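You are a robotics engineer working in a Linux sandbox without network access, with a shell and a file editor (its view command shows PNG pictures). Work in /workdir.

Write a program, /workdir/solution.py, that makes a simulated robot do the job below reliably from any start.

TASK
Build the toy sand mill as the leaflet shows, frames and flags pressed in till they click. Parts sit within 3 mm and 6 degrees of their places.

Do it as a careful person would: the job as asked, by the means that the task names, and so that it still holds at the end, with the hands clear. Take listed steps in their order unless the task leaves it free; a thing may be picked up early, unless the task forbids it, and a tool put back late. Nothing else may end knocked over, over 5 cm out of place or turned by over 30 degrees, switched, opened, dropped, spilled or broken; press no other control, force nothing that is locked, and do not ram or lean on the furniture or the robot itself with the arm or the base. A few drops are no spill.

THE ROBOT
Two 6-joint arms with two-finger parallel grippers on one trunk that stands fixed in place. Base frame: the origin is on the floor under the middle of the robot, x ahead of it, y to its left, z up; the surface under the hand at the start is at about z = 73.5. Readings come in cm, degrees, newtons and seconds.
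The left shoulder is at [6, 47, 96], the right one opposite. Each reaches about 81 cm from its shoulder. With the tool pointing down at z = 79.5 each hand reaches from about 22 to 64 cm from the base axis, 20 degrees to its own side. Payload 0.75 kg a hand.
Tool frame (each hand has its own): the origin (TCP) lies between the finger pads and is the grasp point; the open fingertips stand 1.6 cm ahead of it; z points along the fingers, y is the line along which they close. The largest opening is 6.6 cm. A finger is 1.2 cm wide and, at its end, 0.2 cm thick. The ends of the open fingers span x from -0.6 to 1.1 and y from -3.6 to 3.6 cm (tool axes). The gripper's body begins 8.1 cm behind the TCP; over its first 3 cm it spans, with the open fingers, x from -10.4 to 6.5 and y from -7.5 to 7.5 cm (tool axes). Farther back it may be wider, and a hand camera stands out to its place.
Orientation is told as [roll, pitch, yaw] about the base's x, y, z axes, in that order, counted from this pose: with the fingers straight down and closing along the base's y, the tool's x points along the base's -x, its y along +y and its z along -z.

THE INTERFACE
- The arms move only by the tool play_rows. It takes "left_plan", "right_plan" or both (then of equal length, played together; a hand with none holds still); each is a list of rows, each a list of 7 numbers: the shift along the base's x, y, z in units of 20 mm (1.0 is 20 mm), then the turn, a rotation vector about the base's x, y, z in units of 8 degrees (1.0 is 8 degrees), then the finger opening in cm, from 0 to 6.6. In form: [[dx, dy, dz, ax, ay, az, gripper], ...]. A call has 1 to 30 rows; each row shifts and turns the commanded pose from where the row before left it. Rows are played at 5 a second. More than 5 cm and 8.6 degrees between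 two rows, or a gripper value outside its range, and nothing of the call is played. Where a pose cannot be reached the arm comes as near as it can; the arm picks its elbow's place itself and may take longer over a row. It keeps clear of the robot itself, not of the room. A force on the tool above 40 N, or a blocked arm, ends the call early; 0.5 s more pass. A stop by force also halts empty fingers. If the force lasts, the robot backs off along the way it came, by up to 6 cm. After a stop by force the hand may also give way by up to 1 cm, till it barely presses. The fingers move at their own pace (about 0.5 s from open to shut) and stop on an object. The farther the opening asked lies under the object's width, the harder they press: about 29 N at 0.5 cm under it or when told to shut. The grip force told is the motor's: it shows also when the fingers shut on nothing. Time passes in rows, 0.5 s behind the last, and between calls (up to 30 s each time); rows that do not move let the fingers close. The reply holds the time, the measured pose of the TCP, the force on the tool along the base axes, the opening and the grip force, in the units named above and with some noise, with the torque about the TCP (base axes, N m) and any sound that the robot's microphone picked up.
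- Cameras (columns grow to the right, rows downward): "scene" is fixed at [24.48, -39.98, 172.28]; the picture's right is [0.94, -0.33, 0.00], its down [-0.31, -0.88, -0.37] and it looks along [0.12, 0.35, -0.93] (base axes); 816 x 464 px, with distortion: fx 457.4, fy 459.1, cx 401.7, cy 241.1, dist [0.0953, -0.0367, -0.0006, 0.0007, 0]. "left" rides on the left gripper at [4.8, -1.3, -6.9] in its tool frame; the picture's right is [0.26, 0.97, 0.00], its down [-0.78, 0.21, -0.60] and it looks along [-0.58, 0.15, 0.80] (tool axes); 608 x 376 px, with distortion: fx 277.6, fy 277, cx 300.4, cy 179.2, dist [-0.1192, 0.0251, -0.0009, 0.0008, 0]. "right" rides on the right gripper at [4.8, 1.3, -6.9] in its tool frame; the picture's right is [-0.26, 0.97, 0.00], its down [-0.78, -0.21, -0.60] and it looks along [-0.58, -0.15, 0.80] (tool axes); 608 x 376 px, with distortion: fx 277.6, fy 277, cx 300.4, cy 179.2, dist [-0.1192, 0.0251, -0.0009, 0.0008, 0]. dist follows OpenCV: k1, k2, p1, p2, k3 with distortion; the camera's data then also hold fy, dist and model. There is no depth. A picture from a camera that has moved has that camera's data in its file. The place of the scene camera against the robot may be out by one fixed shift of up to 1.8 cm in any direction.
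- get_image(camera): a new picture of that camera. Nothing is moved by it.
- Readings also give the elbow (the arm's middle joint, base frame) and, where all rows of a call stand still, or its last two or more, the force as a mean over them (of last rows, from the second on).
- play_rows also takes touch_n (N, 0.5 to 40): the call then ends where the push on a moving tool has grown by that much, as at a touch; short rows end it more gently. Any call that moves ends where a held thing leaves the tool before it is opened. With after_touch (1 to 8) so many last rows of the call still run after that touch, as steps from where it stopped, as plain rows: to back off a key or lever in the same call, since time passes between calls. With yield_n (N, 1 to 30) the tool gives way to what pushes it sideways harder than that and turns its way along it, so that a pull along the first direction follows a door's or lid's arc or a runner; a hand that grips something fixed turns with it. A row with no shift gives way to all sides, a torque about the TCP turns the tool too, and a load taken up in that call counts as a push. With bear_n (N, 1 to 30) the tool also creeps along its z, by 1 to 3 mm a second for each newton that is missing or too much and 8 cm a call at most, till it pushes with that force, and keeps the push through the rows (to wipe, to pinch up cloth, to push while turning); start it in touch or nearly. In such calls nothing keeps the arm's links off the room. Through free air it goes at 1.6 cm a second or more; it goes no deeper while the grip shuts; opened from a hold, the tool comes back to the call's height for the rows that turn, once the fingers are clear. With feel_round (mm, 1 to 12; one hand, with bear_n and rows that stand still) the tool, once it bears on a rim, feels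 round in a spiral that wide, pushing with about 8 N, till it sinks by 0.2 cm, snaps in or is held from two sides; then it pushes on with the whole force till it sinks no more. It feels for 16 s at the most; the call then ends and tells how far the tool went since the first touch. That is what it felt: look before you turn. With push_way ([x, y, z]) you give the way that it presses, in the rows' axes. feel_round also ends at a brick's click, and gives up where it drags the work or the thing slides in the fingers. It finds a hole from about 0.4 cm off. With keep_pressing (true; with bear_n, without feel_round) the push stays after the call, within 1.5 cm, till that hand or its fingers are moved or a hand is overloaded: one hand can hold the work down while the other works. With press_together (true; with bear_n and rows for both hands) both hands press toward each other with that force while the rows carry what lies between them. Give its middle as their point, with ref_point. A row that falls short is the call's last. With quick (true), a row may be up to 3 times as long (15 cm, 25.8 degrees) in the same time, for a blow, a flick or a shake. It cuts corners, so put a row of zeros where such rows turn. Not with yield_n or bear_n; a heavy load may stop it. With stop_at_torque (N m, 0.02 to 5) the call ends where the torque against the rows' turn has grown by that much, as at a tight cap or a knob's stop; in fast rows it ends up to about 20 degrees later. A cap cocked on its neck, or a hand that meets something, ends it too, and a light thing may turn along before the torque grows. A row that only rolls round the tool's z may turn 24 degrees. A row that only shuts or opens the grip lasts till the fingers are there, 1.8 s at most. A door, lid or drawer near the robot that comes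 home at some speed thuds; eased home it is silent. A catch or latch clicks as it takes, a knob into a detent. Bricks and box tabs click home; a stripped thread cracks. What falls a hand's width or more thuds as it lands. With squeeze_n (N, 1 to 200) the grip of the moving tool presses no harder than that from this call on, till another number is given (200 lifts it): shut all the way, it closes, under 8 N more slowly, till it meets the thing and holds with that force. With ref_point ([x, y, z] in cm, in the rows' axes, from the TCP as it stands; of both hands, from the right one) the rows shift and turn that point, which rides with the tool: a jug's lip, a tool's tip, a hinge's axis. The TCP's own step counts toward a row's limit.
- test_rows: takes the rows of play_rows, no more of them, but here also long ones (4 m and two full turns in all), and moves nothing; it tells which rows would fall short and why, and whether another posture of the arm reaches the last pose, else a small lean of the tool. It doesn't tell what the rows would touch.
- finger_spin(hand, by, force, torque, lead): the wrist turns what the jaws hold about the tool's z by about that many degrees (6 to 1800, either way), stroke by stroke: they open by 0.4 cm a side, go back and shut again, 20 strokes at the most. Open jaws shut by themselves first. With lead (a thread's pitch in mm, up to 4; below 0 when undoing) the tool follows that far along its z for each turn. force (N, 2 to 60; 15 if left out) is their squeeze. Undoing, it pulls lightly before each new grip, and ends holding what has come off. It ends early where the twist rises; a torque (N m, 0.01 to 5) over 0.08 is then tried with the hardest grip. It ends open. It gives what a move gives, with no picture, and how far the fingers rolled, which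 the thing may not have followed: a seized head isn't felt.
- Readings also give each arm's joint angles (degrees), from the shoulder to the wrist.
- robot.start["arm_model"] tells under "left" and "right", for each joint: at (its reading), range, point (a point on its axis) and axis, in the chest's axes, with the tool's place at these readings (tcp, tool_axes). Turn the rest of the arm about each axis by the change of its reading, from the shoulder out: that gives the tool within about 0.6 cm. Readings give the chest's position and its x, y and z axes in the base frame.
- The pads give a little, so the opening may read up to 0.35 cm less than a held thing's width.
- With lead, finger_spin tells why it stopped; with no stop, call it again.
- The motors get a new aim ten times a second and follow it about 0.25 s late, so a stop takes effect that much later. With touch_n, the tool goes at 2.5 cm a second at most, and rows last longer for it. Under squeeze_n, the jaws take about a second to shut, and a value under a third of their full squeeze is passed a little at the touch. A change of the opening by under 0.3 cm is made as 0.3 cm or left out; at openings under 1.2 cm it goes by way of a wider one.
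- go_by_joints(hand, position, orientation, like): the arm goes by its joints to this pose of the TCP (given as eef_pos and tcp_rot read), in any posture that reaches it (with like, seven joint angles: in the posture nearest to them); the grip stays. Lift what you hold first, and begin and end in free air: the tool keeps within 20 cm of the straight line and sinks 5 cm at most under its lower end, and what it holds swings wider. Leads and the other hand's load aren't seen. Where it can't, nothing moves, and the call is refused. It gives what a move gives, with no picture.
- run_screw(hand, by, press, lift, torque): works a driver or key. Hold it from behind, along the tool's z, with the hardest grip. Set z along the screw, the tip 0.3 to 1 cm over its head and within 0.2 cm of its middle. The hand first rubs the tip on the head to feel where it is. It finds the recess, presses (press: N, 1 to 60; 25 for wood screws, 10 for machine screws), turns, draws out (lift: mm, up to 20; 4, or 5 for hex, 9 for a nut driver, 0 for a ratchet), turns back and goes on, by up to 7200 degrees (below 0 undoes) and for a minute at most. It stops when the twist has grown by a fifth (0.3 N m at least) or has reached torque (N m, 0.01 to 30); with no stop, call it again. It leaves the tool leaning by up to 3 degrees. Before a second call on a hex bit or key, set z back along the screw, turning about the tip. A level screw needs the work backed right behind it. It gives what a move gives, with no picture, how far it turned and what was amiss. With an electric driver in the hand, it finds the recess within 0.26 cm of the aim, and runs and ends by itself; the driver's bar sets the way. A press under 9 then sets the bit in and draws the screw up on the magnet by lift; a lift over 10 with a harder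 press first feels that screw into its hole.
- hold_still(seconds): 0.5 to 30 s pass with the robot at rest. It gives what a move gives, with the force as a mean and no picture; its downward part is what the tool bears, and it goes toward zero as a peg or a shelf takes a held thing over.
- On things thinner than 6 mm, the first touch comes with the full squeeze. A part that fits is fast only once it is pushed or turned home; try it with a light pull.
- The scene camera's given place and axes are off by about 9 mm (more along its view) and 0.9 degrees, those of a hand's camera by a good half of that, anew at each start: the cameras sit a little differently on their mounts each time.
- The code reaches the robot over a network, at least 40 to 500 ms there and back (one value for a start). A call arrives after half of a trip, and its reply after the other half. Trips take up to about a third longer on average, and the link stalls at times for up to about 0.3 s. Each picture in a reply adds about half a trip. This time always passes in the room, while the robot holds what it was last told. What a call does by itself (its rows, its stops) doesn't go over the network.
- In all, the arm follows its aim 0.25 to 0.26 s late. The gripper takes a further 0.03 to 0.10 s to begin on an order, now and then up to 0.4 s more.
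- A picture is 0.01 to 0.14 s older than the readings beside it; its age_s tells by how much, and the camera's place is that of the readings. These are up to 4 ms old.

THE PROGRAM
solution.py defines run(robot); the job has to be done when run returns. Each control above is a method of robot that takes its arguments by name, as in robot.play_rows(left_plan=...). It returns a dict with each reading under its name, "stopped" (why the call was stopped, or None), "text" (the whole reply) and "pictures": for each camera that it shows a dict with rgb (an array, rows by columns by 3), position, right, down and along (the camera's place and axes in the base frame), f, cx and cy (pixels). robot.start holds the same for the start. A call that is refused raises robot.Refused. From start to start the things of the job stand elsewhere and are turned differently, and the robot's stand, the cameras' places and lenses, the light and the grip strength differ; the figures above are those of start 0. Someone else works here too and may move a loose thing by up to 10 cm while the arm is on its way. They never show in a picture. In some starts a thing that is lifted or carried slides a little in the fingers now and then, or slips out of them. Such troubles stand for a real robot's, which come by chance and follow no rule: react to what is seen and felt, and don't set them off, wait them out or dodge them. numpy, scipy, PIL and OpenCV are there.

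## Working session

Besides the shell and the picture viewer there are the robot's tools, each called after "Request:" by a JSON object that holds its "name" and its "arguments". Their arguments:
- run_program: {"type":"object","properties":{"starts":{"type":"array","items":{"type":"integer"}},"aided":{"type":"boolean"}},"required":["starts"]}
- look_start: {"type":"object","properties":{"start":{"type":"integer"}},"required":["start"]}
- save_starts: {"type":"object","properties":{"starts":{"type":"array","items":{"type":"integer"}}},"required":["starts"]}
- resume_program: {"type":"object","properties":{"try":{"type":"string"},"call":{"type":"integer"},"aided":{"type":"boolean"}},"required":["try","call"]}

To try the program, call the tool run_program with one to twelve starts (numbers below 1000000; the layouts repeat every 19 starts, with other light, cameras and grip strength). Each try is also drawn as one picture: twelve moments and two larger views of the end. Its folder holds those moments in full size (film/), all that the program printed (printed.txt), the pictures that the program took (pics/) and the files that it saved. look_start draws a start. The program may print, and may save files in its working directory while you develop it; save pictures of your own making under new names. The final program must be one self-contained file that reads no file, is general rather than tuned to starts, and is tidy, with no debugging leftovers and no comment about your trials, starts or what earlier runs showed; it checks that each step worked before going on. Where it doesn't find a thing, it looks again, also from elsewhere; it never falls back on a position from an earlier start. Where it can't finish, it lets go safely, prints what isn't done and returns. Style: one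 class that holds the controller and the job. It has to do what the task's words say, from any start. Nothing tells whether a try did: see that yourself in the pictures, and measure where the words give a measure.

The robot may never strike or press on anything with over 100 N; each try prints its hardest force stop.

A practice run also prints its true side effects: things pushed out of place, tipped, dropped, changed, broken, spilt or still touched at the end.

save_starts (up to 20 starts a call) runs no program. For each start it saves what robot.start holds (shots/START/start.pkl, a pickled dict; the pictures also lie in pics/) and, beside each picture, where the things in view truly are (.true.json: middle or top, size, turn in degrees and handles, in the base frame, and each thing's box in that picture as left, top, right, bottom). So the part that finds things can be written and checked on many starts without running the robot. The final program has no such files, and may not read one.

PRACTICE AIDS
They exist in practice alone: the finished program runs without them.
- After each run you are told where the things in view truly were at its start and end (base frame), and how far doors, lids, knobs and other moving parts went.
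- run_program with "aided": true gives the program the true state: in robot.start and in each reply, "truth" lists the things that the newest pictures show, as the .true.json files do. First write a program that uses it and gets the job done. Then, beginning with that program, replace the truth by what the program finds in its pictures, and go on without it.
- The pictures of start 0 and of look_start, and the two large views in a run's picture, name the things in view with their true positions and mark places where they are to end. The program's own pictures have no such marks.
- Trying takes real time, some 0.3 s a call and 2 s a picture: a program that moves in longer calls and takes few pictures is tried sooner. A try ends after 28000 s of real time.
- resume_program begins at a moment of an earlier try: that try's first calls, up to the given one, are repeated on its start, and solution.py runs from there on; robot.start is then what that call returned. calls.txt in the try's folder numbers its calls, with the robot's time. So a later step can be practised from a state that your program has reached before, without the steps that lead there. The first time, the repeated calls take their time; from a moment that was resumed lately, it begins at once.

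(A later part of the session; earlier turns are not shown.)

```bash
cd /workdir && cat src/d_parts.py
```

```text
# ------------------------------------------------------------------------------------- parts

Z_TO_X = np.array([[0.0, 0, 1], [1, 0, 0], [0, 1, 0]])
SPAN = 4.2      # Distance of the frames and of the flags from the middle of the mill.
TABLE = 73.5
BOARD, BOARD_HALF = 0.9, (14, 11.5)     # The two boards on which the parts are laid out.
FLAG_STANDS = (10, -SPAN, 2.1), (10, SPAN, 2.1)     # Holes in a bar on the wheel board.


def box(half_x, half_y, low, high, x=0.0, y=0.0, holes=()):
    return block(rectangle(half_x, half_y, low, x, y), rectangle(half_x, half_y, high, x, y), blind=holes)


def slot_hole(half_x, half_y, top, bottom, x=0.0, y=0.0):
    return [rectangle(half_x + more, half_y + more, z, x, y) for more, z in ((0.1, top), (0, top - 0.15), (0, bottom))]


def round_hole(radius, top, bottom, x=0.0, y=0.0, count=14):
    return [circle(radius + more, z, x, count) + y * Y for more, z in ((0.09, top), (0, top - 0.15), (0, bottom))]


def basin_faces():
    profile = (0.5, 0), (0.1, 0.25), (0, 1.3), (0.22, 1.3), (0.42, 0.65), (0.57, 0.46), (0.82, 0.4)
    faces = loft([rounded(8.5 - inset, 6 - inset, 2 - inset, z) for inset, z in profile])
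    for x in (-SPAN, SPAN):
        faces += box(1.1, 2.59, 0.4, 1.6, x, holes=[slot_hole(0.44, 0.94, 1.6, 0.55, x)])
    return faces + lathe([(2.22, 0.4), (2.22, 0.9), (2.05, 0.9), (2.05, 0.401)])


def frame_faces(height, slot):
    half = [(2.2, 0), (2.2, height), (0.78, height), (0.39, height - 0.65), (0.39, slot)]
    faces = placed(plate(np.array(half + [(-y, z) for y, z in half[::-1]]), 0.4), Z_TO_X)
    for y in (-1.75, 1.75):
        faces += loft([rectangle(size, size, height + z, 0, y) for size, z in ((0.35, 0), (0.35, 0.68), (0.23, 0.9))])
    return faces + loft([rectangle(size, size + 0.5, z) for size, z in ((0.23, -0.9), (0.35, -0.68), (0.35, 0))])


def deck_faces(sockets):
    holes = [slot_hole(0.44, 0.44, 1.2, 0, x, y) for x in (-SPAN, SPAN) for y in (-1.75, 1.75)]
    return block(rectangle(5.6, 2.6, 0), rectangle(5.6, 2.6, 1.2), holes + [round_hole(0.96, 1.2, 0, count=20)], sockets)


def wheel_faces(radius):
    faces = lathe([(0.3, -4.9), (0.3, -3.6), (0.65, -3.6), (0.65, 3.6), (0.3, 3.6), (0.3, 4.9)], 14)
    for z in (-1.3, 1.15):
        faces += lathe([(radius, z), (radius, z + 0.15)])
    return placed(faces, Z_TO_X)


def funnel_faces():
    return lathe([(0.76, -1.1), (0.85, -0.9), (0.85, 0), (1.4, 0), (1.4, 0.4), (0.87, 0.4), (2.9, 2.7), (2.9, 4.0),
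                  (2.65, 4.0), (2.65, 2.8), (0.62, 0.5)])


def sieve_faces():
    faces = lathe([(2.37, -0.8), (2.5, 0), (2.9, 0), (2.9, 0.3), (2.18, 0.3), (2.15, -0.7)])
    return faces + lathe([(0.6, -0.7), (0.6, 1.82), (0.52, 1.9)], 16)


def flag_faces():
    faces = lathe([(0.22, -0.9), (0.3, -0.75), (0.3, 0), (0.63, 0), (0.63, 0.4), (0.3, 0.4), (0.3, 7.6)], 14)
    return faces + placed(plate(np.array([(0.3, 5.45), (2.62, 6.4), (0.3, 7.35)]), 0.05), turn(90 * X))


def frame_board_faces():
    faces = box(*BOARD_HALF, 0, BOARD)
    for y in (-8.7, -2.9, 2.9, 8.7):
        faces += box(2.5, 1.2, BOARD, 2.1, 9, y)
    return faces


def wheel_board_faces():
    faces = box(*BOARD_HALF, 0, BOARD) + box(2, 2, BOARD, 2.3, -8.5, -7, [round_hole(0.97, 2.3, 1, -8.5, -7)])
    faces += box(1.2, 6.5, BOARD, 2.1, 10, 0, [round_hole(0.36, z, 1, x, y) for x, y, z in FLAG_STANDS])
    for x, top in ((-9.5, 5.1), (0, 4.4)):
        for y in (4.8 - SPAN, 4.8 + SPAN):
            faces += box(1.2, 0.4, BOARD, top, x, y)
    return faces


def grip(point, yaw, tilt, depth, width, cost=0.0):
    """A way to hold a part: the pads close on `point`, which lies `depth` behind the fingertips.

    With no yaw they close along the part's y, and a tilt lowers the hand's camera.
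    """
    tool = pose(point, attitude(yaw, tilt)) @ pose((-0.3, 0, depth - FINGERTIP))
    return SimpleNamespace(tool=tool, width=width, cost=cost + (tilt / 35) ** 2)


def kind(name, colour, faces, grips=(), entry=0.9, foot=-0.9, axis=None, flips=True, rests=(), core=None, clicks=False):
    """What there is to know of one kind of part.

    entry: how far it sinks into its place.  foot: height of what enters first.
    axis: about which it is round.  flips: whether half a turn about its z leaves it the same.
    rests: rotation vectors of the ways it can lie other than upright.  core: a mesh that hides.
    """
    spins = [np.eye(3)] if axis is None else [turn(axis * spin) for spin in range(0, 360, 15)]
    twins = spins + [spin @ turn(180 * Z) for spin in spins if flips and axis is not Z]
    return SimpleNamespace(
        name=name, colour=colour, mesh=mesh(faces), cloud=cloud_of(faces), core=core and mesh(core), grips=grips,
        entry=entry, foot=foot * Z, axis=axis, flips=flips, twins=[pose(rotation=twin) for twin in twins],
        rests=[0 * Z, *rests], clicks=clicks)


def frame_kind(colour, height, slot):
    grips = [grip((height - 1.3) * Z, 0, tilt, 1.0, 4.4) for tilt in range(-45, 46, 5)]
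    grips += [grip((height - 2.0) * Z, 0, tilt, 0.1, 4.4) for tilt in (-60, -50, 50, 60)]
    return kind(colour + " frame", colour, frame_faces(height, slot), grips, rests=[90 * Y, 90 * X], clicks=True)


def deck_kind(colour, sockets):
    grips = [grip((x, 0, 0.75), 0, tilt, 0.45, 5.2, abs(x)) for tilt in range(-40, 41, 5) for x in (0, -1.5, 1.5)]
    return kind(colour + " deck", colour, deck_faces(sockets), grips, foot=0, rests=[180 * X, 90 * X])


def wheel_kind(colour, radius, entry):
    grips = [grip((radius / 2 + 0.5) * Z, 90, 0, radius / 2 - 0.55, 2.6)]
    core = placed(lathe([(radius - 0.1, -1.15), (radius - 0.1, 1.15)]), Z_TO_X)
    return kind(colour + " wheel", colour, wheel_faces(radius), grips, entry, 0, X, rests=[12 * radius * Y], core=core)


TILTS = range(-40, 41, 10)
KINDS = {each.name: each for each in (
    kind("frame board", "wood", frame_board_faces(), flips=False),
    kind("wheel board", "wood", wheel_board_faces(), flips=False),
    kind("basin", "blue", basin_faces(), entry=1.0, foot=0, grips=[
        grip((SPAN, 0, 1.2), yaw, tilt, 0.45, width, width / 10)
        for yaw, width in ((0, 5.2), (180, 5.2), (90, 2.2), (-90, 2.2)) for tilt in TILTS]),
    kind("cup", "pink", lathe([(1.78, 0), (2.1, 1.8), (1.86, 1.8), (1.62, 0.32)]), entry=0.5, foot=0, axis=Z,
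         rests=[180 * X, 80 * X], grips=[grip(1.6 * Z, 0, tilt, 0.7, 4.2) for tilt in TILTS]),
    frame_kind("red", 8.0, 4.4),
    frame_kind("orange", 5.8, 2.55),
    deck_kind("green", [slot_hole(0.44, 0.94, 1.2, 0.2, x) for x in (-SPAN, SPAN)]),
    deck_kind("white", [round_hole(0.36, 1.2, 0.2, x) for x in (-SPAN, SPAN)]),
    wheel_kind("yellow", 3.0, 3.6),
    wheel_kind("purple", 2.3, 3.25),
    kind("funnel", "red", funnel_faces(), entry=1.1, foot=-1.1, axis=Z, rests=[60 * X, 90 * X, 180 * X],
         grips=[grip(3.35 * Z, 0, tilt, 0.7, 5.8) for tilt in range(-60, 61, 10)]),
    kind("sieve", "yellow", sieve_faces(), entry=0.8, foot=-0.8, axis=Z, rests=[145 * X],
         grips=[grip(1.3 * Z, 0, tilt, 0.6, 1.2) for tilt in TILTS]),
    kind("flag", "green", flag_faces(), flips=False, rests=[92 * X, -92 * X], clicks=True, grips=[
        grip(height * Z, yaw, tilt, 0.25, 0.6, height / 3)
        for height in (2.2, 3.4) for yaw in range(0, 360, 15) for tilt in (-55, -45, -35, 35, 45, 55)]),
)}

# The leaflet's steps: each part, its height over the basin's bottom, and what it sits on.
# The basin's label is at its -y, and the pennants point to its +x.
LEAFLET = (("cup", 0.4, "basin"), ("red frame", 1.6, "basin"), ("yellow wheel", 6.3, "red frame"),
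           ("green deck", 9.6, "red frame"), ("orange frame", 10.8, "green deck"), ("purple wheel", 13.65, "orange frame"),
           ("white deck", 16.6, "orange frame"), ("flag", 17.8, "white deck"), ("funnel", 17.8, "white deck"),
           ("sieve", 21.8, "funnel"))


def levelled(its_kind, place):
    """The pose of a round part, spun so that one of its cross axes is level."""
    if its_kind.axis is None:
        return place
    axis = place[:3, :3] @ its_kind.axis
    level = unit(np.cross(Z, axis) if abs(axis[2]) < 0.99 else np.cross(axis, X))
    columns = (np.cross(level, axis), level, axis) if its_kind.axis is Z else (axis, level, np.cross(axis, level))
    return pose(place[:3, 3], np.array(columns).T)


def nearest_twin(its_kind, place, wanted):
    """Of the poses that look the same as this one, that which is turned most like the wanted one."""
    twin = max((place @ twin for twin in its_kind.twins), key=lambda each: np.trace(each[:3, :3].T @ wanted[:3, :3]))
    if its_kind.axis is None:
        return twin
    return pose(place[:3, 3], turn(swing(wanted[:3, :3] @ its_kind.axis, twin[:3, :3] @ its_kind.axis)) @ wanted[:3, :3])


def misfit(its_kind, place, wanted):
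    """How far, in cm and degrees, the middle of a part is from where it is wanted."""
    twin, middle = nearest_twin(its_kind, place, wanted), pose(its_kind.mesh.middle)
    return norm(offset(twin @ middle, wanted @ middle).reshape(2, 3), axis=1)


def thing(its_kind, its_pose, base=None):
    """A part or a board.  If it rides on a base, the basin or a hand, its pose is in the base's axes."""
    return SimpleNamespace(kind=its_kind, pose=its_pose, prior=its_pose, stiffness=None, base=base, hand=None, seat=None)


def carrier_of(part, view=None):
    """Pose of what the part rides on, now or at the time of a view."""
    if part.base is None:
        return np.eye(4)
    return view.tools[part.base.hand] if view and part.base.hand else part.base.pose


def place_of(part, view=None):
    return carrier_of(part, view) @ part.pose


def middle_of(part):
    return apply(place_of(part), part.kind.mesh.middle)


def attach(part, base):
    place = place_of(part)
    part.base = base
    part.pose = inv(carrier_of(part)) @ place
```

```bash
cd /workdir && cat src/e_vision.py src/f_search.py
```

```text
# ------------------------------------------------------------------------------------ vision

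# Hue, its tolerance and the least saturation of each plastic, after white balance.
HUES = {"pink": (333, 14, 0.22), "red": (358, 11, 0.40), "orange": (19, 6.5, 0.55), "yellow": (48, 8.5, 0.52),
        "blue": (219, 14, 0.38), "purple": (272, 22, 0.28), "wood": (31, 11, 0.22)}
PLASTICS = "pink", "red", "orange", "yellow", "green", "blue", "purple"


def soft(value, width):
    return np.clip(0.5 + value / width, 0, 1)


def white_of(rgb):
    """Colour of the brightest neutral surfaces in a picture."""
    pixels = cv2.blur(rgb, (3, 3))[::2, ::2].reshape(-1, 3).astype(np.float32)
    pixels = pixels[pixels.min(1) > 0.72 * pixels.max(1)]
    pixels = pixels[pixels.max(1) < 253]
    return np.median(pixels[pixels[:, 0] >= np.percentile(pixels[:, 0], 88)], 0)


def make_view(picture, white, camera_pose):
    """A white-balanced picture with its lens and its pose.  Large black areas are hands, and blocked."""
    image = picture["rgb"].astype(np.float32) / white.astype(np.float32)
    hsv = cv2.cvtColor(cv2.GaussianBlur(image, (0, 0), 0.7), cv2.COLOR_RGB2HSV)
    dark = soft(0.38 - hsv[..., 2], 0.08) * soft(0.10 - hsv[..., 1] * hsv[..., 2], 0.03)
    hands = cv2.erode(((dark > 0.5) & (hsv[..., 1] < 0.45)).astype(np.float32), np.ones((7, 7)))
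    return SimpleNamespace(
        image=image, hsv=hsv, masks={"black": dark}, blocked=cv2.dilate(hands, np.ones((9, 9))),
        pose=camera_pose, stiffness=None, tools={}, size=np.array(dark.shape[::-1]),
        focal=np.array([picture["f"], picture.get("fy", picture["f"])]),
        centre=np.array([picture["cx"], picture["cy"]]), lens=np.array(picture.get("dist", np.zeros(5)), float))


def block_fingers(view, tool, width):
    """Marks the pixels that a hand's fingers cover."""
    for side in (-1, 1):
        rings = [apply(inv(view.pose) @ tool, finger_ring(back, side, width)) for back in range(8)]
        for pair in zip(rings, rings[1:]):
            if np.vstack(pair)[:, 2].min() > 1:
                hull = cv2.convexHull(np.round(project(view, np.vstack(pair))).astype(np.int32))
                cv2.fillConvexPoly(view.blocked, hull, 1)
                cv2.polylines(view.blocked, [hull], True, 1, 3)


def colour_mask(view, colour):
    """How much each pixel looks like this colour, from 0 to 1.  That of white goes with the brightness."""
    if colour not in view.masks:
        hue, saturation, value = cv2.split(view.hsv)
        if colour == "white":
            mask = soft(0.22 - saturation, 0.1) * np.maximum(value - 0.3, 0) / 0.6
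        elif colour == "green":
            red, green, blue = cv2.split(cv2.GaussianBlur(view.image, (0, 0), 0.7) + 0.02)
            mask = soft(0.76 - (red + blue) / 2 / green, 0.2) * soft(green / red - 0.97, 0.1) * soft(green / blue - 1.15, 0.1)
        else:
            middle, tolerance, least = HUES[colour]
            mask = soft(tolerance - np.abs(wrap(hue - middle)), 3)
            if colour == "pink":    # In the shade it takes on the warmth of the wood.
                mask = np.maximum(mask, soft(9 - np.abs(wrap(hue - 353)), 3) * soft(0.6 - saturation, 0.06))
            mask *= soft(saturation - least, 0.12) * soft(saturation * value - 0.09, 0.04)
        view.masks[colour] = mask.astype(np.float32)
    return view.masks[colour]


def project(view, points):
    """Pixels of points that are given in the camera's own axes."""
    xy = np.clip(points[..., :2] / np.maximum(points[..., 2:], 0.1), -3, 3)
    x, y = xy[..., 0], xy[..., 1]
    k1, k2, p1, p2, k3 = view.lens
    r2 = x * x + y * y
    gain = np.maximum(1 + r2 * (k1 + r2 * (k2 + r2 * k3)), 0.6)
    bent = np.stack([x * gain + 2 * p1 * x * y + p2 * (r2 + 2 * x * x),
                     y * gain + 2 * p2 * x * y + p1 * (r2 + 2 * y * y)], -1)
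    return bent * view.focal + view.centre


def pixels_of(view, points):
    return project(view, apply(inv(view.pose), points))


def on_level(view, pixels, z):
    """Points at height z that these pixels show."""
    matrix = np.array([[view.focal[0], 0, view.centre[0]], [0, view.focal[1], view.centre[1]], [0, 0, 1]])
    xy = cv2.undistortPoints(np.asarray(pixels, float).reshape(-1, 1, 2), matrix, view.lens)[:, 0]
    rays = np.c_[xy, np.ones(len(xy))] @ view.pose[:3, :3].T
    return view.pose[:3, 3] + rays * ((z - view.pose[2, 3]) / np.minimum(rays[:, 2:], -0.02))


def sample(image, pixels):
    """Values of an image at an array of pixels that has two or three axes."""
    grid = np.ascontiguousarray(pixels if pixels.ndim == 3 else pixels[None], np.float32)
    if not grid.size:
        return np.zeros(pixels.shape[:-1] + image.shape[2:], np.float32)
    values = cv2.remap(image, grid, None, cv2.INTER_LINEAR, borderMode=cv2.BORDER_REPLICATE)
    return values if pixels.ndim == 3 else values[0]


def in_picture(view, pixels, margin=4):
    return ((pixels > margin) & (pixels < view.size - 1 - margin)).all(-1)


def screen_of(shape, relative):
    """The faces of a mesh that are turned to the camera, made ready for `behind`."""
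    front = ((inv(relative)[:3, 3] - shape.anchors) * shape.normals).sum(1) > 0
    corners = apply(relative, shape.triangles[front[shape.owners]])
    sides = np.cross(np.roll(corners, -1, 1), np.roll(corners, -2, 1))
    volume = (sides[:, 0] * corners[:, 0]).sum(1)
    keep = np.abs(volume) > 1e-6
    flat = (corners[..., :2] / np.maximum(corners[..., 2:], 0.1)).reshape(-1, 2)
    return SimpleNamespace(
        front=front, low=flat.min(0, initial=9), high=flat.max(0, initial=-9),
        signs=-np.sign(volume[keep]).astype(np.float32),
        sides=(sides[keep] / volume[keep, None, None]).transpose(1, 0, 2).astype(np.float32))


def behind(screen, points):
    """Which of these points, in the camera's axes, the screen hides."""
    flat = points[:, :2] / np.maximum(points[:, 2:], 0.1)
    near = np.flatnonzero(((flat > screen.low) & (flat < screen.high)).all(1))
    hidden = np.zeros(len(points), bool)
    a, b, c = screen.sides @ points[near].T.astype(np.float32)
    hidden[near] = screen.signs @ ((a > 0) & (b > 0) & (c > 0) & (a + b + c > 1.003)) > 0.5
    return hidden


def visible_edges(view, parts, spacing=4.0):
    """For each part, points on the edges that the camera sees, in the part's own axes."""
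    relatives = [inv(view.pose) @ place_of(part, view) for part in parts]
    screens = [screen_of(part.kind.mesh, relative) for part, relative in zip(parts, relatives)]
    cores = [screen_of(part.kind.core, relative) for part, relative in zip(parts, relatives) if part.kind.core]
    found = []
    for part, relative, screen in zip(parts, relatives, screens):
        shape = part.kind.mesh
        first, second = screen.front[shape.first], screen.front[shape.second]
        edges = np.flatnonzero((first != second) & shape.convex | first & second & shape.sharp)
        start = np.where(first[edges, None], shape.start[edges], shape.end[edges])
        run = np.where(first[edges, None], shape.end[edges], shape.start[edges]) - start
        ends = project(view, apply(relative, np.array([start, start + run])))
        length = np.minimum(norm(ends[1] - ends[0], axis=1), 600) + 1e-9
        total = np.cumsum(length)
        marks = np.arange(spacing / 2, length.sum() - 1e-6, spacing)
        index = np.searchsorted(total, marks)
        points = start[index] + run[index] * (1 - (total[index] - marks) / length[index])[:, None]
        along, rim = unit(run[index]), (first != second)[edges][index]
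        seen = apply(relative, points)
        pixels = project(view, seen)
        keep = np.flatnonzero((seen[:, 2] > 2) & in_picture(view, pixels) & (sample(view.blocked, pixels) < 0.5))
        for other in screens + cores:
            keep = keep[~behind(other, seen[keep])]
        points, along, rim, seen = points[keep], along[keep], rim[keep], seen[keep]
        beside = 30 * (seen + unit(np.cross(seen, along @ relative[:3, :3].T)) * seen[:, 2:] * 2.5 / view.focal[0])
        outline = rim.copy()
        for other, cover in zip(parts, screens):
            if other.kind.colour == part.kind.colour:
                outline[outline] = ~behind(cover, beside[outline])
        if part.kind.core:
            outline[outline] = ~behind(screen_of(part.kind.core, relative), beside[outline])
        found.append(SimpleNamespace(part=part, points=points, along=along, rim=rim, outline=outline))
    return found


def edge_pixels(view, part, points, along):
    """Pixels of edge points and the edges' outward normals in the picture."""
    relative = inv(view.pose) @ place_of(part, view)
    pixels = project(view, apply(relative, points))
    tangent = unit(project(view, apply(relative, points + 0.01 * along)) - pixels)
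    return pixels, np.c_[-tangent[:, 1], tangent[:, 0]]


def best_peak(response, steps, reach):
    """Place and height of each row's best local maximum, nearer ones preferred."""
    left, middle, right = response[:, :-2], response[:, 1:-1], response[:, 2:]
    steps = steps[1:-1]
    merit = np.where((middle >= left) & (middle > right), middle, 0) * np.exp(-0.7 * (steps / reach) ** 2)
    rows, best = np.arange(len(merit)), merit.argmax(1)
    a, b, c = left[rows, best], middle[rows, best], right[rows, best]
    fraction = np.clip(0.5 * (a - c) / np.minimum(a - 2 * b + c, -1e-9), -0.5, 0.5)
    return steps[best] + fraction * (steps[1] - steps[0]), np.where(merit[rows, best] > 0, b, 0)


def colour_steps(view, colour, pixels, normals, reach):
    """Distance along each normal to where the part's colour ends, with a weight."""
    steps = np.arange(-reach - 3.0, reach + 4.0)
    line = pixels[:, None] + normals[:, None] * steps[:, None]
    mask = sample(colour_mask(view, colour), line)
    beyond = np.maximum(mask, sample(view.blocked, line))
    response = 0.6 * (mask[:, 1:-3] - beyond[:, 3:-1]) + 0.4 * (mask[:, :-4] - beyond[:, 4:])
    distance, height = best_peak(response, steps[2:-2], reach)
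    return distance, soft(height - 0.4, 0.4)


def sharp_steps(view, colour, pixels, normals, rim, reach):
    """Distance along each normal to the nearest clear edge on the part's colour, with a weight."""
    steps = np.arange(-reach - 1.0, reach + 1.1, 0.5)
    line = pixels[:, None] + normals[:, None] * steps[:, None]
    tangents = np.c_[normals[:, 1], -normals[:, 0]][:, None]
    colours = sum(sample(view.image, line + k * tangents) for k in (-1.2, 0, 1.2)) / 3
    colours = cv2.GaussianBlur(colours, (5, 1), 0.9, borderType=cv2.BORDER_REPLICATE)
    distance, height = best_peak(norm(colours[:, 2:] - colours[:, :-2], axis=2), steps[1:-1], reach)
    mask = colour_mask(view, colour)
    inner, outer = (pixels + normals * (distance[:, None] + k) for k in (-2.0, 2.0))
    belongs = np.maximum(sample(mask, inner), sample(mask, outer) * ~rim)
    return distance, soft(belongs - 0.35, 0.4) * soft(height - 0.055, 0.07) * np.where(rim, 1.0, 0.6)


def loosen(each, shift, rotation, prior=None):
    """Frees a view or a part for the next fit, with these spreads, each one number or three."""
    each.prior = each.pose if prior is None else prior
    each.stiffness = np.diag(1 / np.r_[np.broadcast_to(shift, 3), np.broadcast_to(rotation, 3)] ** 2)


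def measure(view, edges, reach):
    """Where the picture shows the edges of one part, as pixels with normals and weights."""
    part = edges.part
    coarse = reach > 4
    pick = edges.outline if coarse and part.kind.colour != "white" else np.ones(len(edges.points), bool)
    points = edges.points[pick]
    if not len(points):
        return None
    pixels, normals = edge_pixels(view, part, points, edges.along[pick])
    if coarse and part.kind.colour != "white":
        distance, weight = colour_steps(view, part.kind.colour, pixels, normals, reach)
    else:
        distance, weight = sharp_steps(view, part.kind.colour, pixels, normals, edges.rim[pick], reach)
    return SimpleNamespace(view=view, part=part, points=points, normals=normals, weight=weight, error=distance,
                           outline=edges.outline[pick], target=pixels + normals * distance[:, None])


def adjust(free, matches, scale):
    """One robust Gauss-Newton step for the free poses.  Returns their information matrix."""
    slot = {id(each): slice(6 * k, 6 * k + 6) for k, each in enumerate(free)}
    matrix, vector = np.zeros((6 * len(free), 6 * len(free))), np.zeros(6 * len(free))
    for each in free:
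        matrix[slot[id(each)], slot[id(each)]] = each.stiffness
        vector[slot[id(each)]] = each.stiffness @ offset(each.pose, each.prior)
    for match in matches:
        view, part = match.view, match.part
        world = apply(place_of(part, view), match.points)
        pixels = pixels_of(view, world[None] + np.vstack([0 * Z, 0.01 * np.eye(3)])[:, None])
        slope = ((pixels[1:] - pixels[0]) * match.normals).sum(2).T / 0.01
        match.error = ((match.target - pixels[0]) * match.normals).sum(1)
        weight = match.weight / (1 + (match.error / scale) ** 2) ** 2 / scale ** 2
        blocks = []
        for each, outer, sign in ((part, carrier_of(part, view), 1), (part.base, pose(), 1), (view, pose(), -1)):
            if id(each) in slot:
                lever = np.radians(np.cross(world - (outer @ each.pose)[:3, 3], slope))
                blocks.append((slot[id(each)], sign * np.c_[slope @ outer[:3, :3], lever @ outer[:3, :3]]))
        for rows, a in blocks:
            vector[rows] += a.T @ (weight * match.error)
            for columns, b in blocks:
                matrix[rows, columns] += a.T @ (weight[:, None] * b)
    step = np.linalg.solve(matrix, vector)
    for each in free:
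        each.pose = moved(each.pose, *step[slot[id(each)]].reshape(2, 3))
    return matrix


def fit(views, parts, reaches=(12, 7, 4, 2.5, 2), spacing=4.0):
    """Moves the loosened views and parts till the meshes' edges lie on those in the pictures.

    Leaves in each view and part `support`, the count of its outline points that were found, `score`,
    their share, and `detail`, a like measure for the inner edges.  The loosened ones also get
    `spread`, the covariance of their pose.
    """
    free = [each for each in (*views, *parts) if each.stiffness is not None]
    for reach in reaches:
        matches = [measure(view, edges, reach) for view in views for edges in visible_edges(view, parts, spacing)]
        matches = [match for match in matches if match]
        for factor in (1.0, 0.7, 0.55):
            matrix = adjust(free, matches, reach * factor)
    spread = np.linalg.inv(matrix)
    for k, each in enumerate(free):
        each.spread, each.stiffness = spread[6 * k:6 * k + 6, 6 * k:6 * k + 6], None
    for each in (*views, *parts):
        own = [match for match in matches if match.view is each or match.part is each]
        found = np.concatenate([[]] + [(m.weight > 0.3) & (np.abs(m.error) < 1.2) for m in own])
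        outline = np.concatenate([[]] + [m.outline for m in own])
        each.support = found @ outline
        each.score, each.detail = np.array([each.support, (found - 0.3) @ (1 - outline)]) / max(outline.sum(), 8)


def best_shift(view, edge_sets, reach):
    """The shift in pixels that lays the outlines best on their colours, and how well (up to 1)."""
    steps = np.arange(-reach, reach + 1, 2.0)
    shifts = np.stack(np.meshgrid(steps, steps), -1).reshape(-1, 1, 2)
    merit, count = np.zeros(len(shifts)), 0
    for edges in edge_sets:
        pick = edges.outline
        pixels, normals = edge_pixels(view, edges.part, edges.points[pick], edges.along[pick])
        mask = colour_mask(view, edges.part.kind.colour)
        merit += (sample(mask, shifts + pixels - 3 * normals) - sample(mask, shifts + pixels + 3 * normals)).sum(1)
        count += len(pixels)
    merit *= 1 - 0.15 * (norm(shifts[:, 0], axis=1) / max(reach, 1)) ** 2
    return shifts[merit.argmax(), 0], merit.max() / max(count, 15)


# ------------------------------------------------------------------------------------ search
# Parts are looked for in a plan of the table: columns go along x, rows along y.

CELL, PLAN_LEVEL, PLAN_CORNER, PLAN_SIZE = 0.2, TABLE + 1.2, np.array([10.0, -70.0]), (360, 680)
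TABLE_TOP = np.array([[18.0, -64.0], [69.0, 58.0]])     # Where a part can lie within the arms' reach.


def cells_of(view, points):
    """Where in the plan the camera sees these points."""
    rays = points - view.pose[:3, 3]
    flat = view.pose[:2, 3] + rays[:, :2] * (PLAN_LEVEL - view.pose[2, 3]) / np.minimum(rays[:, 2:], -1)
    return (flat - PLAN_CORNER) / CELL


def silhouette(view, shape, place, flatten, canvas):
    """Draws a mesh filled on the canvas; `flatten` takes its points there."""
    corners = np.round(16 * flatten(apply(place, shape.corners))).astype(np.int32)
    for face in np.flatnonzero(((apply(inv(place), view.pose[:3, 3]) - shape.anchors) * shape.normals).sum(1) > 0):
        cv2.fillPoly(canvas, [corners[shape.cuts[face]:shape.cuts[face + 1]]], 1, shift=4)
    return canvas


def cover(view, parts):
    """The pixels that these parts take."""
    canvas = np.zeros_like(view.blocked)
    for part in parts:
        if apply(inv(view.pose), middle_of(part))[2] > 3:
            silhouette(view, part.kind.mesh, place_of(part, view), lambda points: pixels_of(view, points), canvas)
    return canvas


def evidence(view, colour, others, level):
    """The pixels that show a colour to this level, and those in which nothing else is in the way."""
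    alike = cover(view, [other for other in others if other.kind.colour == colour])
    hidden = np.maximum(view.blocked, cv2.dilate(alike, np.ones((5, 5))))
    if colour == "wood":
        hidden = np.max([hidden] + [colour_mask(view, plastic) for plastic in PLASTICS], 0)
    return soft(colour_mask(view, colour) - level, 0.1) * (1 - hidden), 1 - hidden


def overlap(view, part, others):
    """How well a part's silhouette agrees with its colour in a view, and the share of it that is in sight."""
    shape, level = cover(view, [part]), 0.5
    if part.kind.colour == "white" and shape.any():
        level = max(0.8 * float(np.percentile(colour_mask(view, "white")[shape > 0], 60)), level)
    mask, free = evidence(view, part.kind.colour, others, level)
    both, around = (shape * mask).sum(), (cv2.dilate(shape, np.ones((11, 11))) * mask).sum()
    inside = in_picture(view, pixels_of(view, apply(place_of(part, view), part.kind.cloud[::5])), 0).mean()
    return both / ((shape * free).sum() + around - both + 1), inside * (shape * free).sum() / (shape.sum() + 1)


def resting_poses(its_kind, step):
    """Ways in which a part may lie on the table at x = y = 0, each with the number of its rest."""
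    for number, rest in enumerate(its_kind.rests):
        level = norm(rest) % 180 == 0
        yaws = range(0, 180 if level and its_kind.flips else 360, 360 if level and its_kind.axis is Z else step)
        for yaw in range(-24, 25, 6) if its_kind.colour == "wood" else yaws:
            rotation = turn(yaw * Z) @ turn(rest)
            yield number, pose((TABLE - (its_kind.mesh.corners @ rotation[2]).min()) * Z, rotation)


def patches(view, its_kind, others, region):
    """Patches of a kind's colour, each as the plan of the colour, the plan of what is in sight, and its cell.

    White is common in the room, so it is tried at many levels, and only patches with a hole count.
    """
    grid = np.stack(np.meshgrid(*(np.arange(2, size, 5) for size in PLAN_SIZE)), -1) * CELL + PLAN_CORNER
    pixels = pixels_of(view, np.dstack([grid, np.full(grid.shape[:2], PLAN_LEVEL)]))
    pixels = cv2.resize(pixels.astype(np.float32), PLAN_SIZE)
    size = np.prod(np.sort(its_kind.mesh.high - its_kind.mesh.low)[1:]) / CELL ** 2
    white = its_kind.colour == "white"
    least, most = (0.4 * size, 1.8 * size) if white else (0.08 * size, 4 * size)
    for level in np.arange(0.6, 1.4, 0.13).tolist() if white else (0.5,):
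        mask, free = (cv2.remap(image, pixels, None, cv2.INTER_LINEAR)
                      for image in evidence(view, its_kind.colour, others, level))
        _, labels, stats, middles = cv2.connectedComponentsWithStats((mask > 0.5).astype(np.uint8))
        areas = stats[:, cv2.CC_STAT_AREA]
        for label in np.flatnonzero((least < areas) & (areas < most)):
            spot = np.r_[middles[label] * CELL + PLAN_CORNER, PLAN_LEVEL]
            if (spot[:2] < region[0]).any() or (spot[:2] > region[1]).any() or angle(view.pose[:3, 3] - spot, Z) > 50:
                continue
            if white:
                contours = cv2.findContours((labels == label).astype(np.uint8), cv2.RETR_LIST, cv2.CHAIN_APPROX_SIMPLE)[0]
                if not any(1 < cv2.contourArea(contour) * CELL ** 2 < 7 for contour in contours):
                    continue
            yield mask, free, middles[label].round()


def guesses(view, its_kind, others, region):
    """Poses at which a part of this kind would explain a patch of its colour."""
    shape, half = its_kind.mesh, 22
    cells = max(0.68 * norm(shape.high - shape.low) / CELL / half, 1)     # Of the plan, to one of the template.
    for mask, free, cell in patches(view, its_kind, others, region):
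        spot = np.r_[cell * CELL + PLAN_CORNER, PLAN_LEVEL]
        window = np.c_[cells * np.eye(2), cell - 1.5 * half * cells]
        colour, sight = (cv2.warpAffine(image, window, (3 * half + 1,) * 2, flags=cv2.WARP_INVERSE_MAP | cv2.INTER_LINEAR)
                         for image in (mask, free))
        for rest, place in resting_poses(its_kind, 12):
            centre, ray = apply(place, shape.middle), view.pose[:3, 3] - spot
            place = moved(place, spot + ray * (centre[2] + 0.7 - spot[2]) / ray[2] - centre)
            form = silhouette(view, shape, place, lambda points: 3 * ((cells_of(view, points) - cell) / cells + half) + 1,
                              np.zeros((6 * half + 3,) * 2, np.float32))
            form = cv2.resize(form, (2 * half + 1,) * 2, interpolation=cv2.INTER_AREA)
            both, seen, around = (cv2.matchTemplate(image, template, cv2.TM_CCORR) for image, template in (
                (colour, form), (sight, form), (colour, cv2.dilate(form, np.ones((7, 7))))))
            _, merit, _, where = cv2.minMaxLoc(both / (0.8 * seen + 0.2 * form.sum() + around - both))
            place = moved(place, np.r_[(np.array(where) - half / 2) * cells * CELL, 0])
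            yield SimpleNamespace(merit=merit, pose=place, rest=rest, view=view)


def refine(part, views, others, reaches=(10, 6, 4, 3, 2)):
    """Fits a part that lies still to several views, as the last of them has it, and leaves its `merit`."""
    views = [copy(view) for view in views]
    for view in views[:-1]:
        loosen(view, 0.12, 0.35)
    loosen(part, 1.0, 10)
    fit(views, [part], reaches, 2.5 if part.kind.grips else 5.0)
    agreement, in_sight = np.array([overlap(view, part, others) for view in views]).T
    part.merit = part.score * (agreement @ in_sight) / max(in_sight.sum(), 0.8)


def search(views, its_kind, others, region=TABLE_TOP):
    """The best find of a part of this kind in these views, or None."""
    tried, finds = [], []
    options = [guess for view in views for guess in guesses(view, its_kind, others, region)]
    options.sort(key=lambda guess: -guess.merit)
    for guess in options:
        if guess.merit < max(0.35, options[0].merit - 0.25):
            break
        rivals = [misfit(its_kind, guess.pose, other.pose) for other in tried if other.rest == guess.rest]
        if len(rivals) > 2 or any(shift < 1.5 and rotation < 20 for shift, rotation in rivals):
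            continue
        tried.append(guess)
        part = thing(its_kind, guess.pose)
        refine(part, [guess.view], others, (24, 16) * (its_kind.colour in ("wood", "blue")) + (10, 6, 4, 3, 2))
        sights = sorted(((overlap(view, part, others)[1], k) for k, view in enumerate(views) if view is not guess.view))
        more = [views[k] for in_sight, k in sights[-3:] if in_sight > 0.5]
        if more:
            refine(part, more + [guess.view], others)
        finds.append((part.merit * (1 + 0.3 * part.detail) * (1.0 if guess.rest else 1.1), part))
    return max(finds, key=lambda find: find[0], default=(0, None))[1]


def convincing(find):
    return find is not None and find.merit > 0.33 and find.detail > 0
```

```bash
cd /workdir && cat src/g_robot.py; cat devtools.py devwrap.py t_full.py tmp/t2.py tmp/t6.py tmp/t7.py
```

```text
# --------------------------------------------------------------------------------- controller

ROW = np.array([2.0, 2, 2, 8, 8, 8])                        # One unit of each number of a row.
SAG = np.array([0, 0.45, -0.2, 0, 1.0, 0])                  # How far each joint hangs past its command.
FRICTION = np.array([0.2, 0.76, 0.36, 0.28, 0.4, 0.32])     # How far it trails a moving command.
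SPRING = np.array([200.0, 246, 170, 90, 90, 60])            # Its stiffness in N m per radian.
SIGHT = {hand: unit(np.array([-0.45, -0.12 * side, 0.885])) for hand, side in SIDE.items()}   # Between the fingers.

# Where the left hand looks to see its half of the table, and how it is turned: x, y, yaw, tilt.
SURVEY = (43, 22, 0, -5), (47, -2, -60, 8), (42, 20, -100, -5), (38, 38, -10, -10), (55, 27, 0, 0), (42, 30, 70, 0)
MIDDLE = -4.0   # The y of the line between the two halves.


class MillBuilder:
    """Drives the two arms and builds the mill with them."""

    def __init__(self, robot):
        self.robot = robot
        self.arms = {hand: self.new_arm(hand) for hand in SIDE}
        self.things, self.basin, self.boards = [], None, []
        self.take_in(robot.start)

    # ------------------------------------------------------------------------------ readings

    @staticmethod
    def told_tool(reply, hand):
        rotation = Rotation.from_euler("xyz", reply[hand + "_tcp_rot"], degrees=True).as_matrix()
        return pose(reply[hand + "_eef_pos"], rotation @ DOWN)

    @staticmethod
    def told_camera(picture):
        axes = np.array([picture["right"], picture["down"], picture["along"]]).T
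        return pose(picture["position"], Rotation.from_matrix(axes).as_matrix())

    def new_arm(self, hand):
        """An arm's state.  `bias` is what its true joint angles have more than the readings."""
        tool, picture = self.told_tool(self.robot.start, hand), self.robot.start["pictures"][hand]
        mount = inv(tool) @ self.told_camera(picture)
        return SimpleNamespace(
            hand=hand, command=pose(tool[:3, 3], DOWN), opening=WIDEST, bias=np.zeros(6), sag=SAG.copy(),
            told_mount=mount, mount=mount, white=white_of(picture["rgb"]))

    def set_joints(self, arm, told):
        arm.q = inverse(arm.hand, told) + arm.bias
        arm.pose = forward(arm.hand, arm.q)

    def take_in(self, reply):
        self.reply = reply
        for hand, arm in self.arms.items():
            self.set_joints(arm, self.told_tool(reply, hand))
            arm.width = reply[hand + "_width"]

    def look(self, arm, picture=None):
        """A view from this arm's camera."""
        picture = picture or self.robot.get_image(camera=arm.hand)["pictures"][arm.hand]
        self.set_joints(arm, self.told_camera(picture) @ inv(arm.told_mount))
        view = make_view(picture, arm.white, arm.pose @ arm.mount)
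        view.arm, view.readings = arm, arm.q - arm.bias
        for hand, each in self.arms.items():
            view.tools[hand] = each.pose
            block_fingers(view, each.pose, each.width)
        return view

    # -------------------------------------------------------------------------------- motion

    @staticmethod
    def command_for(arm, q, way=0.0):
        """The pose to ask for so that the joints, which move the given way, end at these angles."""
        return forward(arm.hand, q - arm.bias - arm.sag + FRICTION * np.tanh(way / 0.15))

    def play(self, arm, commands):
        """Plays a list of commanded poses, one a row."""
        rows = []
        for command in commands:
            step = offset(arm.command, command)
            count = int(max(norm(step[:3]) / 4.9, norm(step[3:]) / 8.5)) + 1
            rows += [[*(step / count / ROW).tolist(), float(arm.opening)]] * count
            arm.command = command
        for first in range(0, len(rows), 30):
            self.take_in(self.robot.play_rows(**{arm.hand + "_plan": rows[first:first + 30]}))
            if self.reply["stopped"]:
                arm.command = self.told_tool(self.reply, arm.hand)
                raise RuntimeError(f"the {arm.hand} arm stopped: {self.reply['stopped']}")

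    def glide(self, arm, stops, step=2.5):
        """Moves the joints through these stops, `step` cm a row."""
        path = joint_path(arm.hand, [arm.q, *stops], step)
        self.play(arm, [self.command_for(arm, b, b - a) for a, b in zip([arm.q, *path], path)])

    def set_fingers(self, arm, opening):
        arm.opening = min(opening, WIDEST)
        self.play(arm, [arm.command] * 2)

    # ---------------------------------------------------------------------- finding things

    def fit_mount(self, arm, picture):
        """Finds where the camera truly sits on the hand, from the outlines of the fingers."""
        view = self.look(arm, picture)
        view.pose, view.blocked = arm.mount, 0 * view.blocked
        fingers = SimpleNamespace(mesh=mesh(finger_faces(arm.width, (3.4, 0))), colour="black", core=None)
        loosen(view, 0.5, 0.4)
        fit([view], [thing(fingers, pose())], (30, 20, 12, 7, 5, 3, 2, 2))
        arm.mount = view.pose

    @staticmethod
    def aimed(arm, point, yaw, tilt, distance):
        """The tool pose from which the camera sees a point between the fingers."""
        return pose(point, attitude(yaw, tilt)) @ pose(-arm.mount[:3, 3] - distance * SIGHT[arm.hand])

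    def survey_poses(self, arm):
        side = SIDE[arm.hand]
        return [self.aimed(arm, (x, MIDDLE - side * (y - MIDDLE), TABLE), -side * yaw, tilt, 39) for x, y, yaw, tilt in SURVEY]

    def calibrate(self, views):
        """Finds the errors of the joints' readings, from the boards and the basin, which lie still and level."""
        (near, right), (far, left) = TABLE_TOP
        regions = {"basin": TABLE_TOP, "frame board": ((near, MIDDLE), (far, left)), "wheel board": ((near, right), (far, MIDDLE))}
        finds = [(view, search([view], KINDS[name], [], region)) for view in views for name, region in regions.items()]
        finds = [(view, find) for view, find in finds if find and find.merit > 0.3]
        if {find.kind.name for _, find in finds} != set(regions):
            raise RuntimeError("the basin and the two boards were not all found")
        sightings = [(view, list(regions).index(find.kind.name), inv(view.pose) @ find.pose,
                      np.linalg.cholesky(np.linalg.inv(4 * find.spread + np.diag([0.02] * 3 + [0.09] * 3))).T)
                     for view, find in finds]

        def unpack(numbers):
            return (dict(zip(SIDE, numbers[:12].reshape(2, 6))),
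                    [pose((x, y, TABLE), turn(yaw * Z)) for x, y, yaw in numbers[12:].reshape(3, 3)])

        def errors(numbers):
            biases, places = unpack(numbers)
            result = [numbers[:12] / 2.5]
            for view, index, relative, weight in sightings:
                seen = forward(view.arm.hand, view.readings + biases[view.arm.hand]) @ view.arm.mount @ relative
                result.append(weight @ offset(nearest_twin(KINDS["basin"], seen, places[index]), places[index]))
            return np.concatenate(result)

        best = [max((find for _, find in finds if find.kind.name == name), key=lambda find: find.merit) for name in regions]
        numbers = np.r_[np.zeros(12), np.ravel([(*find.pose[:2, 3], heading(find.pose[:, 0])) for find in best])]
        for loss in ("soft_l1", "cauchy"):
            numbers = least_squares(errors, numbers, loss=loss, f_scale=2.0, max_nfev=25).x
        biases, places = unpack(numbers)
        for hand, arm in self.arms.items():
            arm.bias = biases[hand]
        for view in views:
            view.pose = forward(view.arm.hand, view.readings + view.arm.bias) @ view.arm.mount
        self.things = [thing(KINDS[name], place) for name, place in zip(regions, places)]
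        self.basin, *self.boards = self.things
        self.take_in(self.reply)
import glob,pickle,json,sys,time,os
np.set_printoptions(suppress=True,precision=2,linewidth=200)
NS=SimpleNamespace
NAMES={'blue mill basin':'basin','pink catch cup':'cup','large yellow wheel':'yellow wheel','small purple wheel':'purple wheel','green mill deck':'green deck','white mill deck':'white deck','red mill funnel':'funnel','yellow mill sieve':'sieve','tall red frame':'red frame','short orange frame':'orange frame','green flag':'flag','frame board':'frame board','wheel board':'wheel board'}
def draw(view,parts,size=380,focus=None,label='',pad=12,block=False):
    E=visible_edges(view,parts,2.0)
    P=[pixels_of(view,apply(place_of(e.part,view),e.points)) for e in E]
    F=np.vstack([p for p,e in zip(P,E) if focus is None or any(e.part is f for f in focus)]+[np.zeros((0,2))])
    if not len(F): F=np.array([[0,0],view.size])
    c=(F.min(0)+F.max(0))/2; h=(F.max(0)-F.min(0)).max()/2+pad; s=-size/2/h
    im=(np.clip(view.image[...,::-1]*.85,0,1)**.8*255).astype(np.uint8)
    if block: im[...,0]=np.minimum(im[...,0]+90*view.blocked,255)
    im=cv2.warpAffine(im,np.array([[s,0,size/2-c[0]*s],[0,s,size/2-c[1]*s]]),(size,size),flags=cv2.INTER_CUBIC)
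    for p,e in zip(P,E):
        for q,o in zip((p-c)*s+size/2,e.outline):
            cv2.circle(im,(int(q[0]*8),int(q[1]*8)),4,(255,255,0) if o else ((255,255,255) if e.part.kind.colour!='white' else (0,0,255)),-1,cv2.LINE_AA,3)
    cv2.putText(im,label,(4,14),0,0.45,(0,0,0),3); cv2.putText(im,label,(4,14),0,0.45,(0,255,255),1)
    return im
def sheet(ims,cols,name='/workdir/tmp/m.png'):
    ims=list(ims)
    while len(ims)%cols: ims.append(ims[0]*0)
    cv2.imwrite(name,np.vstack([np.hstack(ims[i:i+cols]) for i in range(0,len(ims),cols)]))
def true_things(s):
    T={}
    for f in glob.glob(f'/workdir/shots/{s%19}/pics/*.true.json'):
        for t in json.load(open(f))['things']: T[t['name'],tuple(t['centre'])]=t
    return list(T.values())
def load(run):
    "recorded calls of a run, with the pictures' file names put in"
    d=run if '/' in run else glob.glob(f'/workdir/runs/{run}')[0]; R=[]; f=open(d+'/rec.pkl','rb')
    try:
        while True: R.append(pickle.load(f))
    except Exception: pass
    F=sorted(glob.glob(d+'/pics/*.png'),key=lambda n:int(os.path.basename(n).split('_')[0])); G=[r for r in R if r[0]=='get_image']
    for r,n in zip(G,F[len(F)-len(G):]):
        assert r[1]['camera'] in n; r[2]['pictures'][r[1]['camera']]['file']=n
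    return R
def pic(r):
    p=r[2]['pictures'][r[1]['camera']]; return dict(p,rgb=cv2.imread(p['file'])[...,::-1].copy())

class Rec:
    "records every call; pictures stay in pics/"
    def __init__(s,robot):
        s.r=robot; s.start=robot.start; s.Refused=robot.Refused; s.n=0; s.pics=0; s.f=open('rec.pkl','wb'); s.truth={}
        pickle.dump(('start',{},robot.start),s.f)
    def __getattr__(s,name):
        def call(**kw):
            o=getattr(s.r,name)(**kw); s.n+=1
            if name=='get_image': s.pics+=1; s.seen=o.get('truth',[])
            pickle.dump((name,kw,dict(o,pictures={c:{k:v for k,v in p.items() if k!='rgb'} for c,p in (o.get('pictures') or {}).items()})),s.f); s.f.flush()
            return o
        return call

import traceback,io
class KP(pickle.Pickler):
    def persistent_id(s,o):
        if isinstance(o,NS) and KINDS.get(getattr(o,'name',None)) is o: return o.name
class KU(pickle.Unpickler):
    def persistent_load(s,n): return KINDS[n]
LOG=None
def log(*a): print(*a,file=LOG or sys.stdout,flush=True)
def ps(p): return '%s %s'%(p[:3,3].round(2),turn_of(p).round(1))
def ts(t): return '%s yaw%.0f tilt%.0f roll%.0f'%(t[:3,3].round(1),wrap(heading(t[:,1])-90),np.degrees(np.arctan2(-t[2,0],-t[2,2])),np.degrees(np.arcsin(t[2,1])))
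_fit=fit; DEV=NS(b=None,f=None,n=0,quiet=0)
def fit(views,parts,*a):
    b=DEV.b; keep=b and not DEV.quiet and all(hasattr(v,'pic') for v in views)
    if keep:
        lite=[NS(**{k:x for k,x in vars(v).items() if k not in('image','hsv','masks','blocked')}) for v in views]
        KP(DEV.f).dump((b.robot.n,lite,parts,a)); DEV.f.flush(); before=[x.pose for x in (parts[-1],parts[0],views[0])]
    _fit(views,parts,*a)
    if keep:
        p=parts[-1]; log('  fit#%d'%DEV.n,p.kind.name,'held' if p.base and p.base.hand else '','s%.2f n%d'%(p.score,p.support),offset(before[0],p.pose),*(('| base s%.2f'%parts[0].score,offset(before[1],parts[0].pose)) if len(parts)>1 else ()),'| views',np.array([v.score for v in views])); DEV.n+=1
_search=search
def search(*a):
    DEV.quiet+=1
    try: p=_search(*a)
    finally: DEV.quiet-=1
    if DEV.b and len(a[0])>1: log('  search',a[1].name,p and ('m%.2f d%.2f'%(p.merit,p.detail),middle_of(p),round(angle(p.pose[:3,2],Z))))
    return p
STD=('time','left_','right_','chest','left joints','right joints')
class Dev(MillBuilder):
    def __init__(s,robot):
        global LOG
        LOG=open('log.txt','w'); super().__init__(Rec(robot)); DEV.b=s; DEV.f=open('fits.pkl','wb'); s.k=0
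    def at(s): return '[%d t%.0f cpu%.0f]'%(s.robot.n,s.reply['time'],time.process_time())
    def look(s,arm,picture=None):
        v=super().look(arm,picture)
        if picture is None: v.pic=s.robot.pics-1; v.widths={h:a.width for h,a in s.arms.items()}; v.first=v.pose
        return v
    def take_in(s,r):
        super().take_in(r); x=[l for l in r['text'].split('\n') if not l.startswith(STD)]
        if x and s.robot.n: log('  !!',s.at(),x)
    def save(s,tag):
        f=open('state_%s.pkl'%tag,'wb'); KP(f).dump({k:v for k,v in vars(s).items() if k!='robot'}); f.close()
    def plan(s,part,sites):
        s.save('plan%d'%s.robot.n); o=super().plan(part,sites)
        log(' plan',s.at(),part.kind.name,middle_of(part),o[0].hand,ts(o[2]),'w',o[1].width,'direct' if any(o[3] is x for x in sites) else 'via '+ps(o[3].pose)); return o
    def travel(s,arm,tool):
        super().travel(arm,tool); e=offset(arm.pose,tool); log('  travel',s.at(),arm.hand[0],ts(tool),'q',arm.q.round(),'err %.1f %.1f'%(norm(e[:3]),norm(e[3:])))
    def nudge(s,arm,*a):
        e=super().nudge(arm,*a); log('    nudge',e); return e
    def push(s,arm,q,point,force,*a):
        super().push(arm,q,point,force,*a); log('   push',s.at(),force,offset(forward(arm.hand,q),arm.pose),s.reply[arm.hand+'_wrist_force'],'w',arm.width)
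    def check_held(s,arm,*a):
        log('  held w',arm.width); return super().check_held(arm,*a)
    def place(s,arm,part,site):
        try: return super().place(arm,part,site)
        finally: log(' placed',s.at(),part.kind.name,misfit(part.kind,place_of(part),s.site_pose(site)),ps(part.pose),s.true(part.kind.name))
    def true(s,name):
        T=getattr(s.robot,'seen',[]); B=[t for t in T if 'basin' in t['name']]; P=[t for t in T if NAMES.get(t['name'])==name]
        if not B: return ''
        b=pose(np.array(B[0]['centre'])-.8*Z,turn(Z*B[0]['yaw']))
        return 'TRUE '+' '.join('%s y%.0f t%d'%(apply(inv(b),t['centre']),wrap(t['yaw']-B[0]['yaw']),t['tilt']) for t in P)+' basin %s %s'%(B[0]['centre'],B[0]['yaw'])
    def do_step(s,*a):
        s.save('step%d'%s.k); log('STEP',s.k,a[0].name,s.at()); super().do_step(*a); s.k+=1
    def set_basin(s):
        s.save('basin'); log('BASIN',s.at(),[a.bias for a in s.arms.values()]); super().set_basin()

def run(robot):
    cv2.setNumThreads(1); b=Dev(robot)
    try: b.build()
    except Exception: log(traceback.format_exc()); print('FAILED at step',b.k,traceback.format_exc().split('\n')[-2])
    log('END',b.at())
import sys; sys.path.insert(0,'/workdir')
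from dev import *
def replay(run):
    R=load(run); b=MillBuilder(NS(start=R[0][2])); V=[]
    for h,a in b.arms.items():
        p=R[0][2]['pictures'][h]; b.fit_mount(a,p); V.append(b.look(a,p))
    for r in R[1:]:
        if r[0]=='get_image': V.append(b.look(b.arms[r[1]['camera']],pic(r)))
        else: b.take_in(r[2])
    return b,V
if __name__=='__main__':
  for s in (10,5):
    b,V=replay(f'009_start{s}'); T={NAMES[t['name']]:t for t in true_things(s)}; ims=[]
    for i,v in enumerate(V):
        print(i,v.arm.hand[0],end=' ')
        for n in ('basin','frame board' if v.arm.hand=='left' else 'wheel board'):
            t0=time.time(); p=search(v,KINDS[n],[])
            if p: print(n[:5],'m%.2f a%.2f s%.2f v%.2f'%(p.merit,p.agreement,p.score,p.in_sight),(middle_of(p)-T[n]['centre']).round(1),'%.1f'%angle(p.pose[:3,2],Z),'%.1fs'%(time.time()-t0),end=' | ')
        print()
from t2 import *
exec(open('devwrap.py').read())
run=sys.argv[1]; b,V=replay(run); b.calibrate(V); b.read_label(V); print(run,'basin yaw',heading(b.basin.pose[:,0]))
for n,_,_ in LEAFLET:
    for k in range(1+KINDS[n].clicks): p=search(V[2:],KINDS[n],b.things); b.things.append(p); assert convincing(p),n
KP(open(f'tmp/s_{run}.pkl','wb')).dump({k:v for k,v in vars(b).items() if k!='robot'}); print(time.process_time())
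import sys; sys.path.insert(0,'/workdir')
from dev import *
exec(open('devwrap.py').read())
class Dry(MillBuilder):
    def __init__(s,f): vars(s).update(KU(open(f,'rb')).load())
    def survey(s): pass
    def park(s,a): pass
    def pick(s,part,sites):
        attach(part,None); t0=time.time(); arm,hold,tool,site=s.plan(part,sites)
        key=(arm.hand,[g is hold for g in part.kind.grips].index(True)); e=s.site_holds(part,site)[key]; a=s.holds(part,part.pose,[(part.kind.entry + 1.5) * Z])[key]
        h=s.arms[OTHER[arm.hand]]; post=site.base and s.post(h,s.site_pose(site)[:3,3],arm,[e.tool])
        print(' %-12s'%part.kind.name,arm.hand[0],ts(tool)[17:],'c%.1f'%a.cost,'->',ts(e.tool),'c%.1f'%e.cost,'' if any(site is x for x in sites) else 'VIA','| post',post is not None and ts(post),'%.1fs'%(time.time()-t0))
        return arm,site
    def place(s,arm,part,site): part.base,part.pose=site.base,site.pose
Dry(f'tmp/s_{sys.argv[1]}.pkl').build()
```

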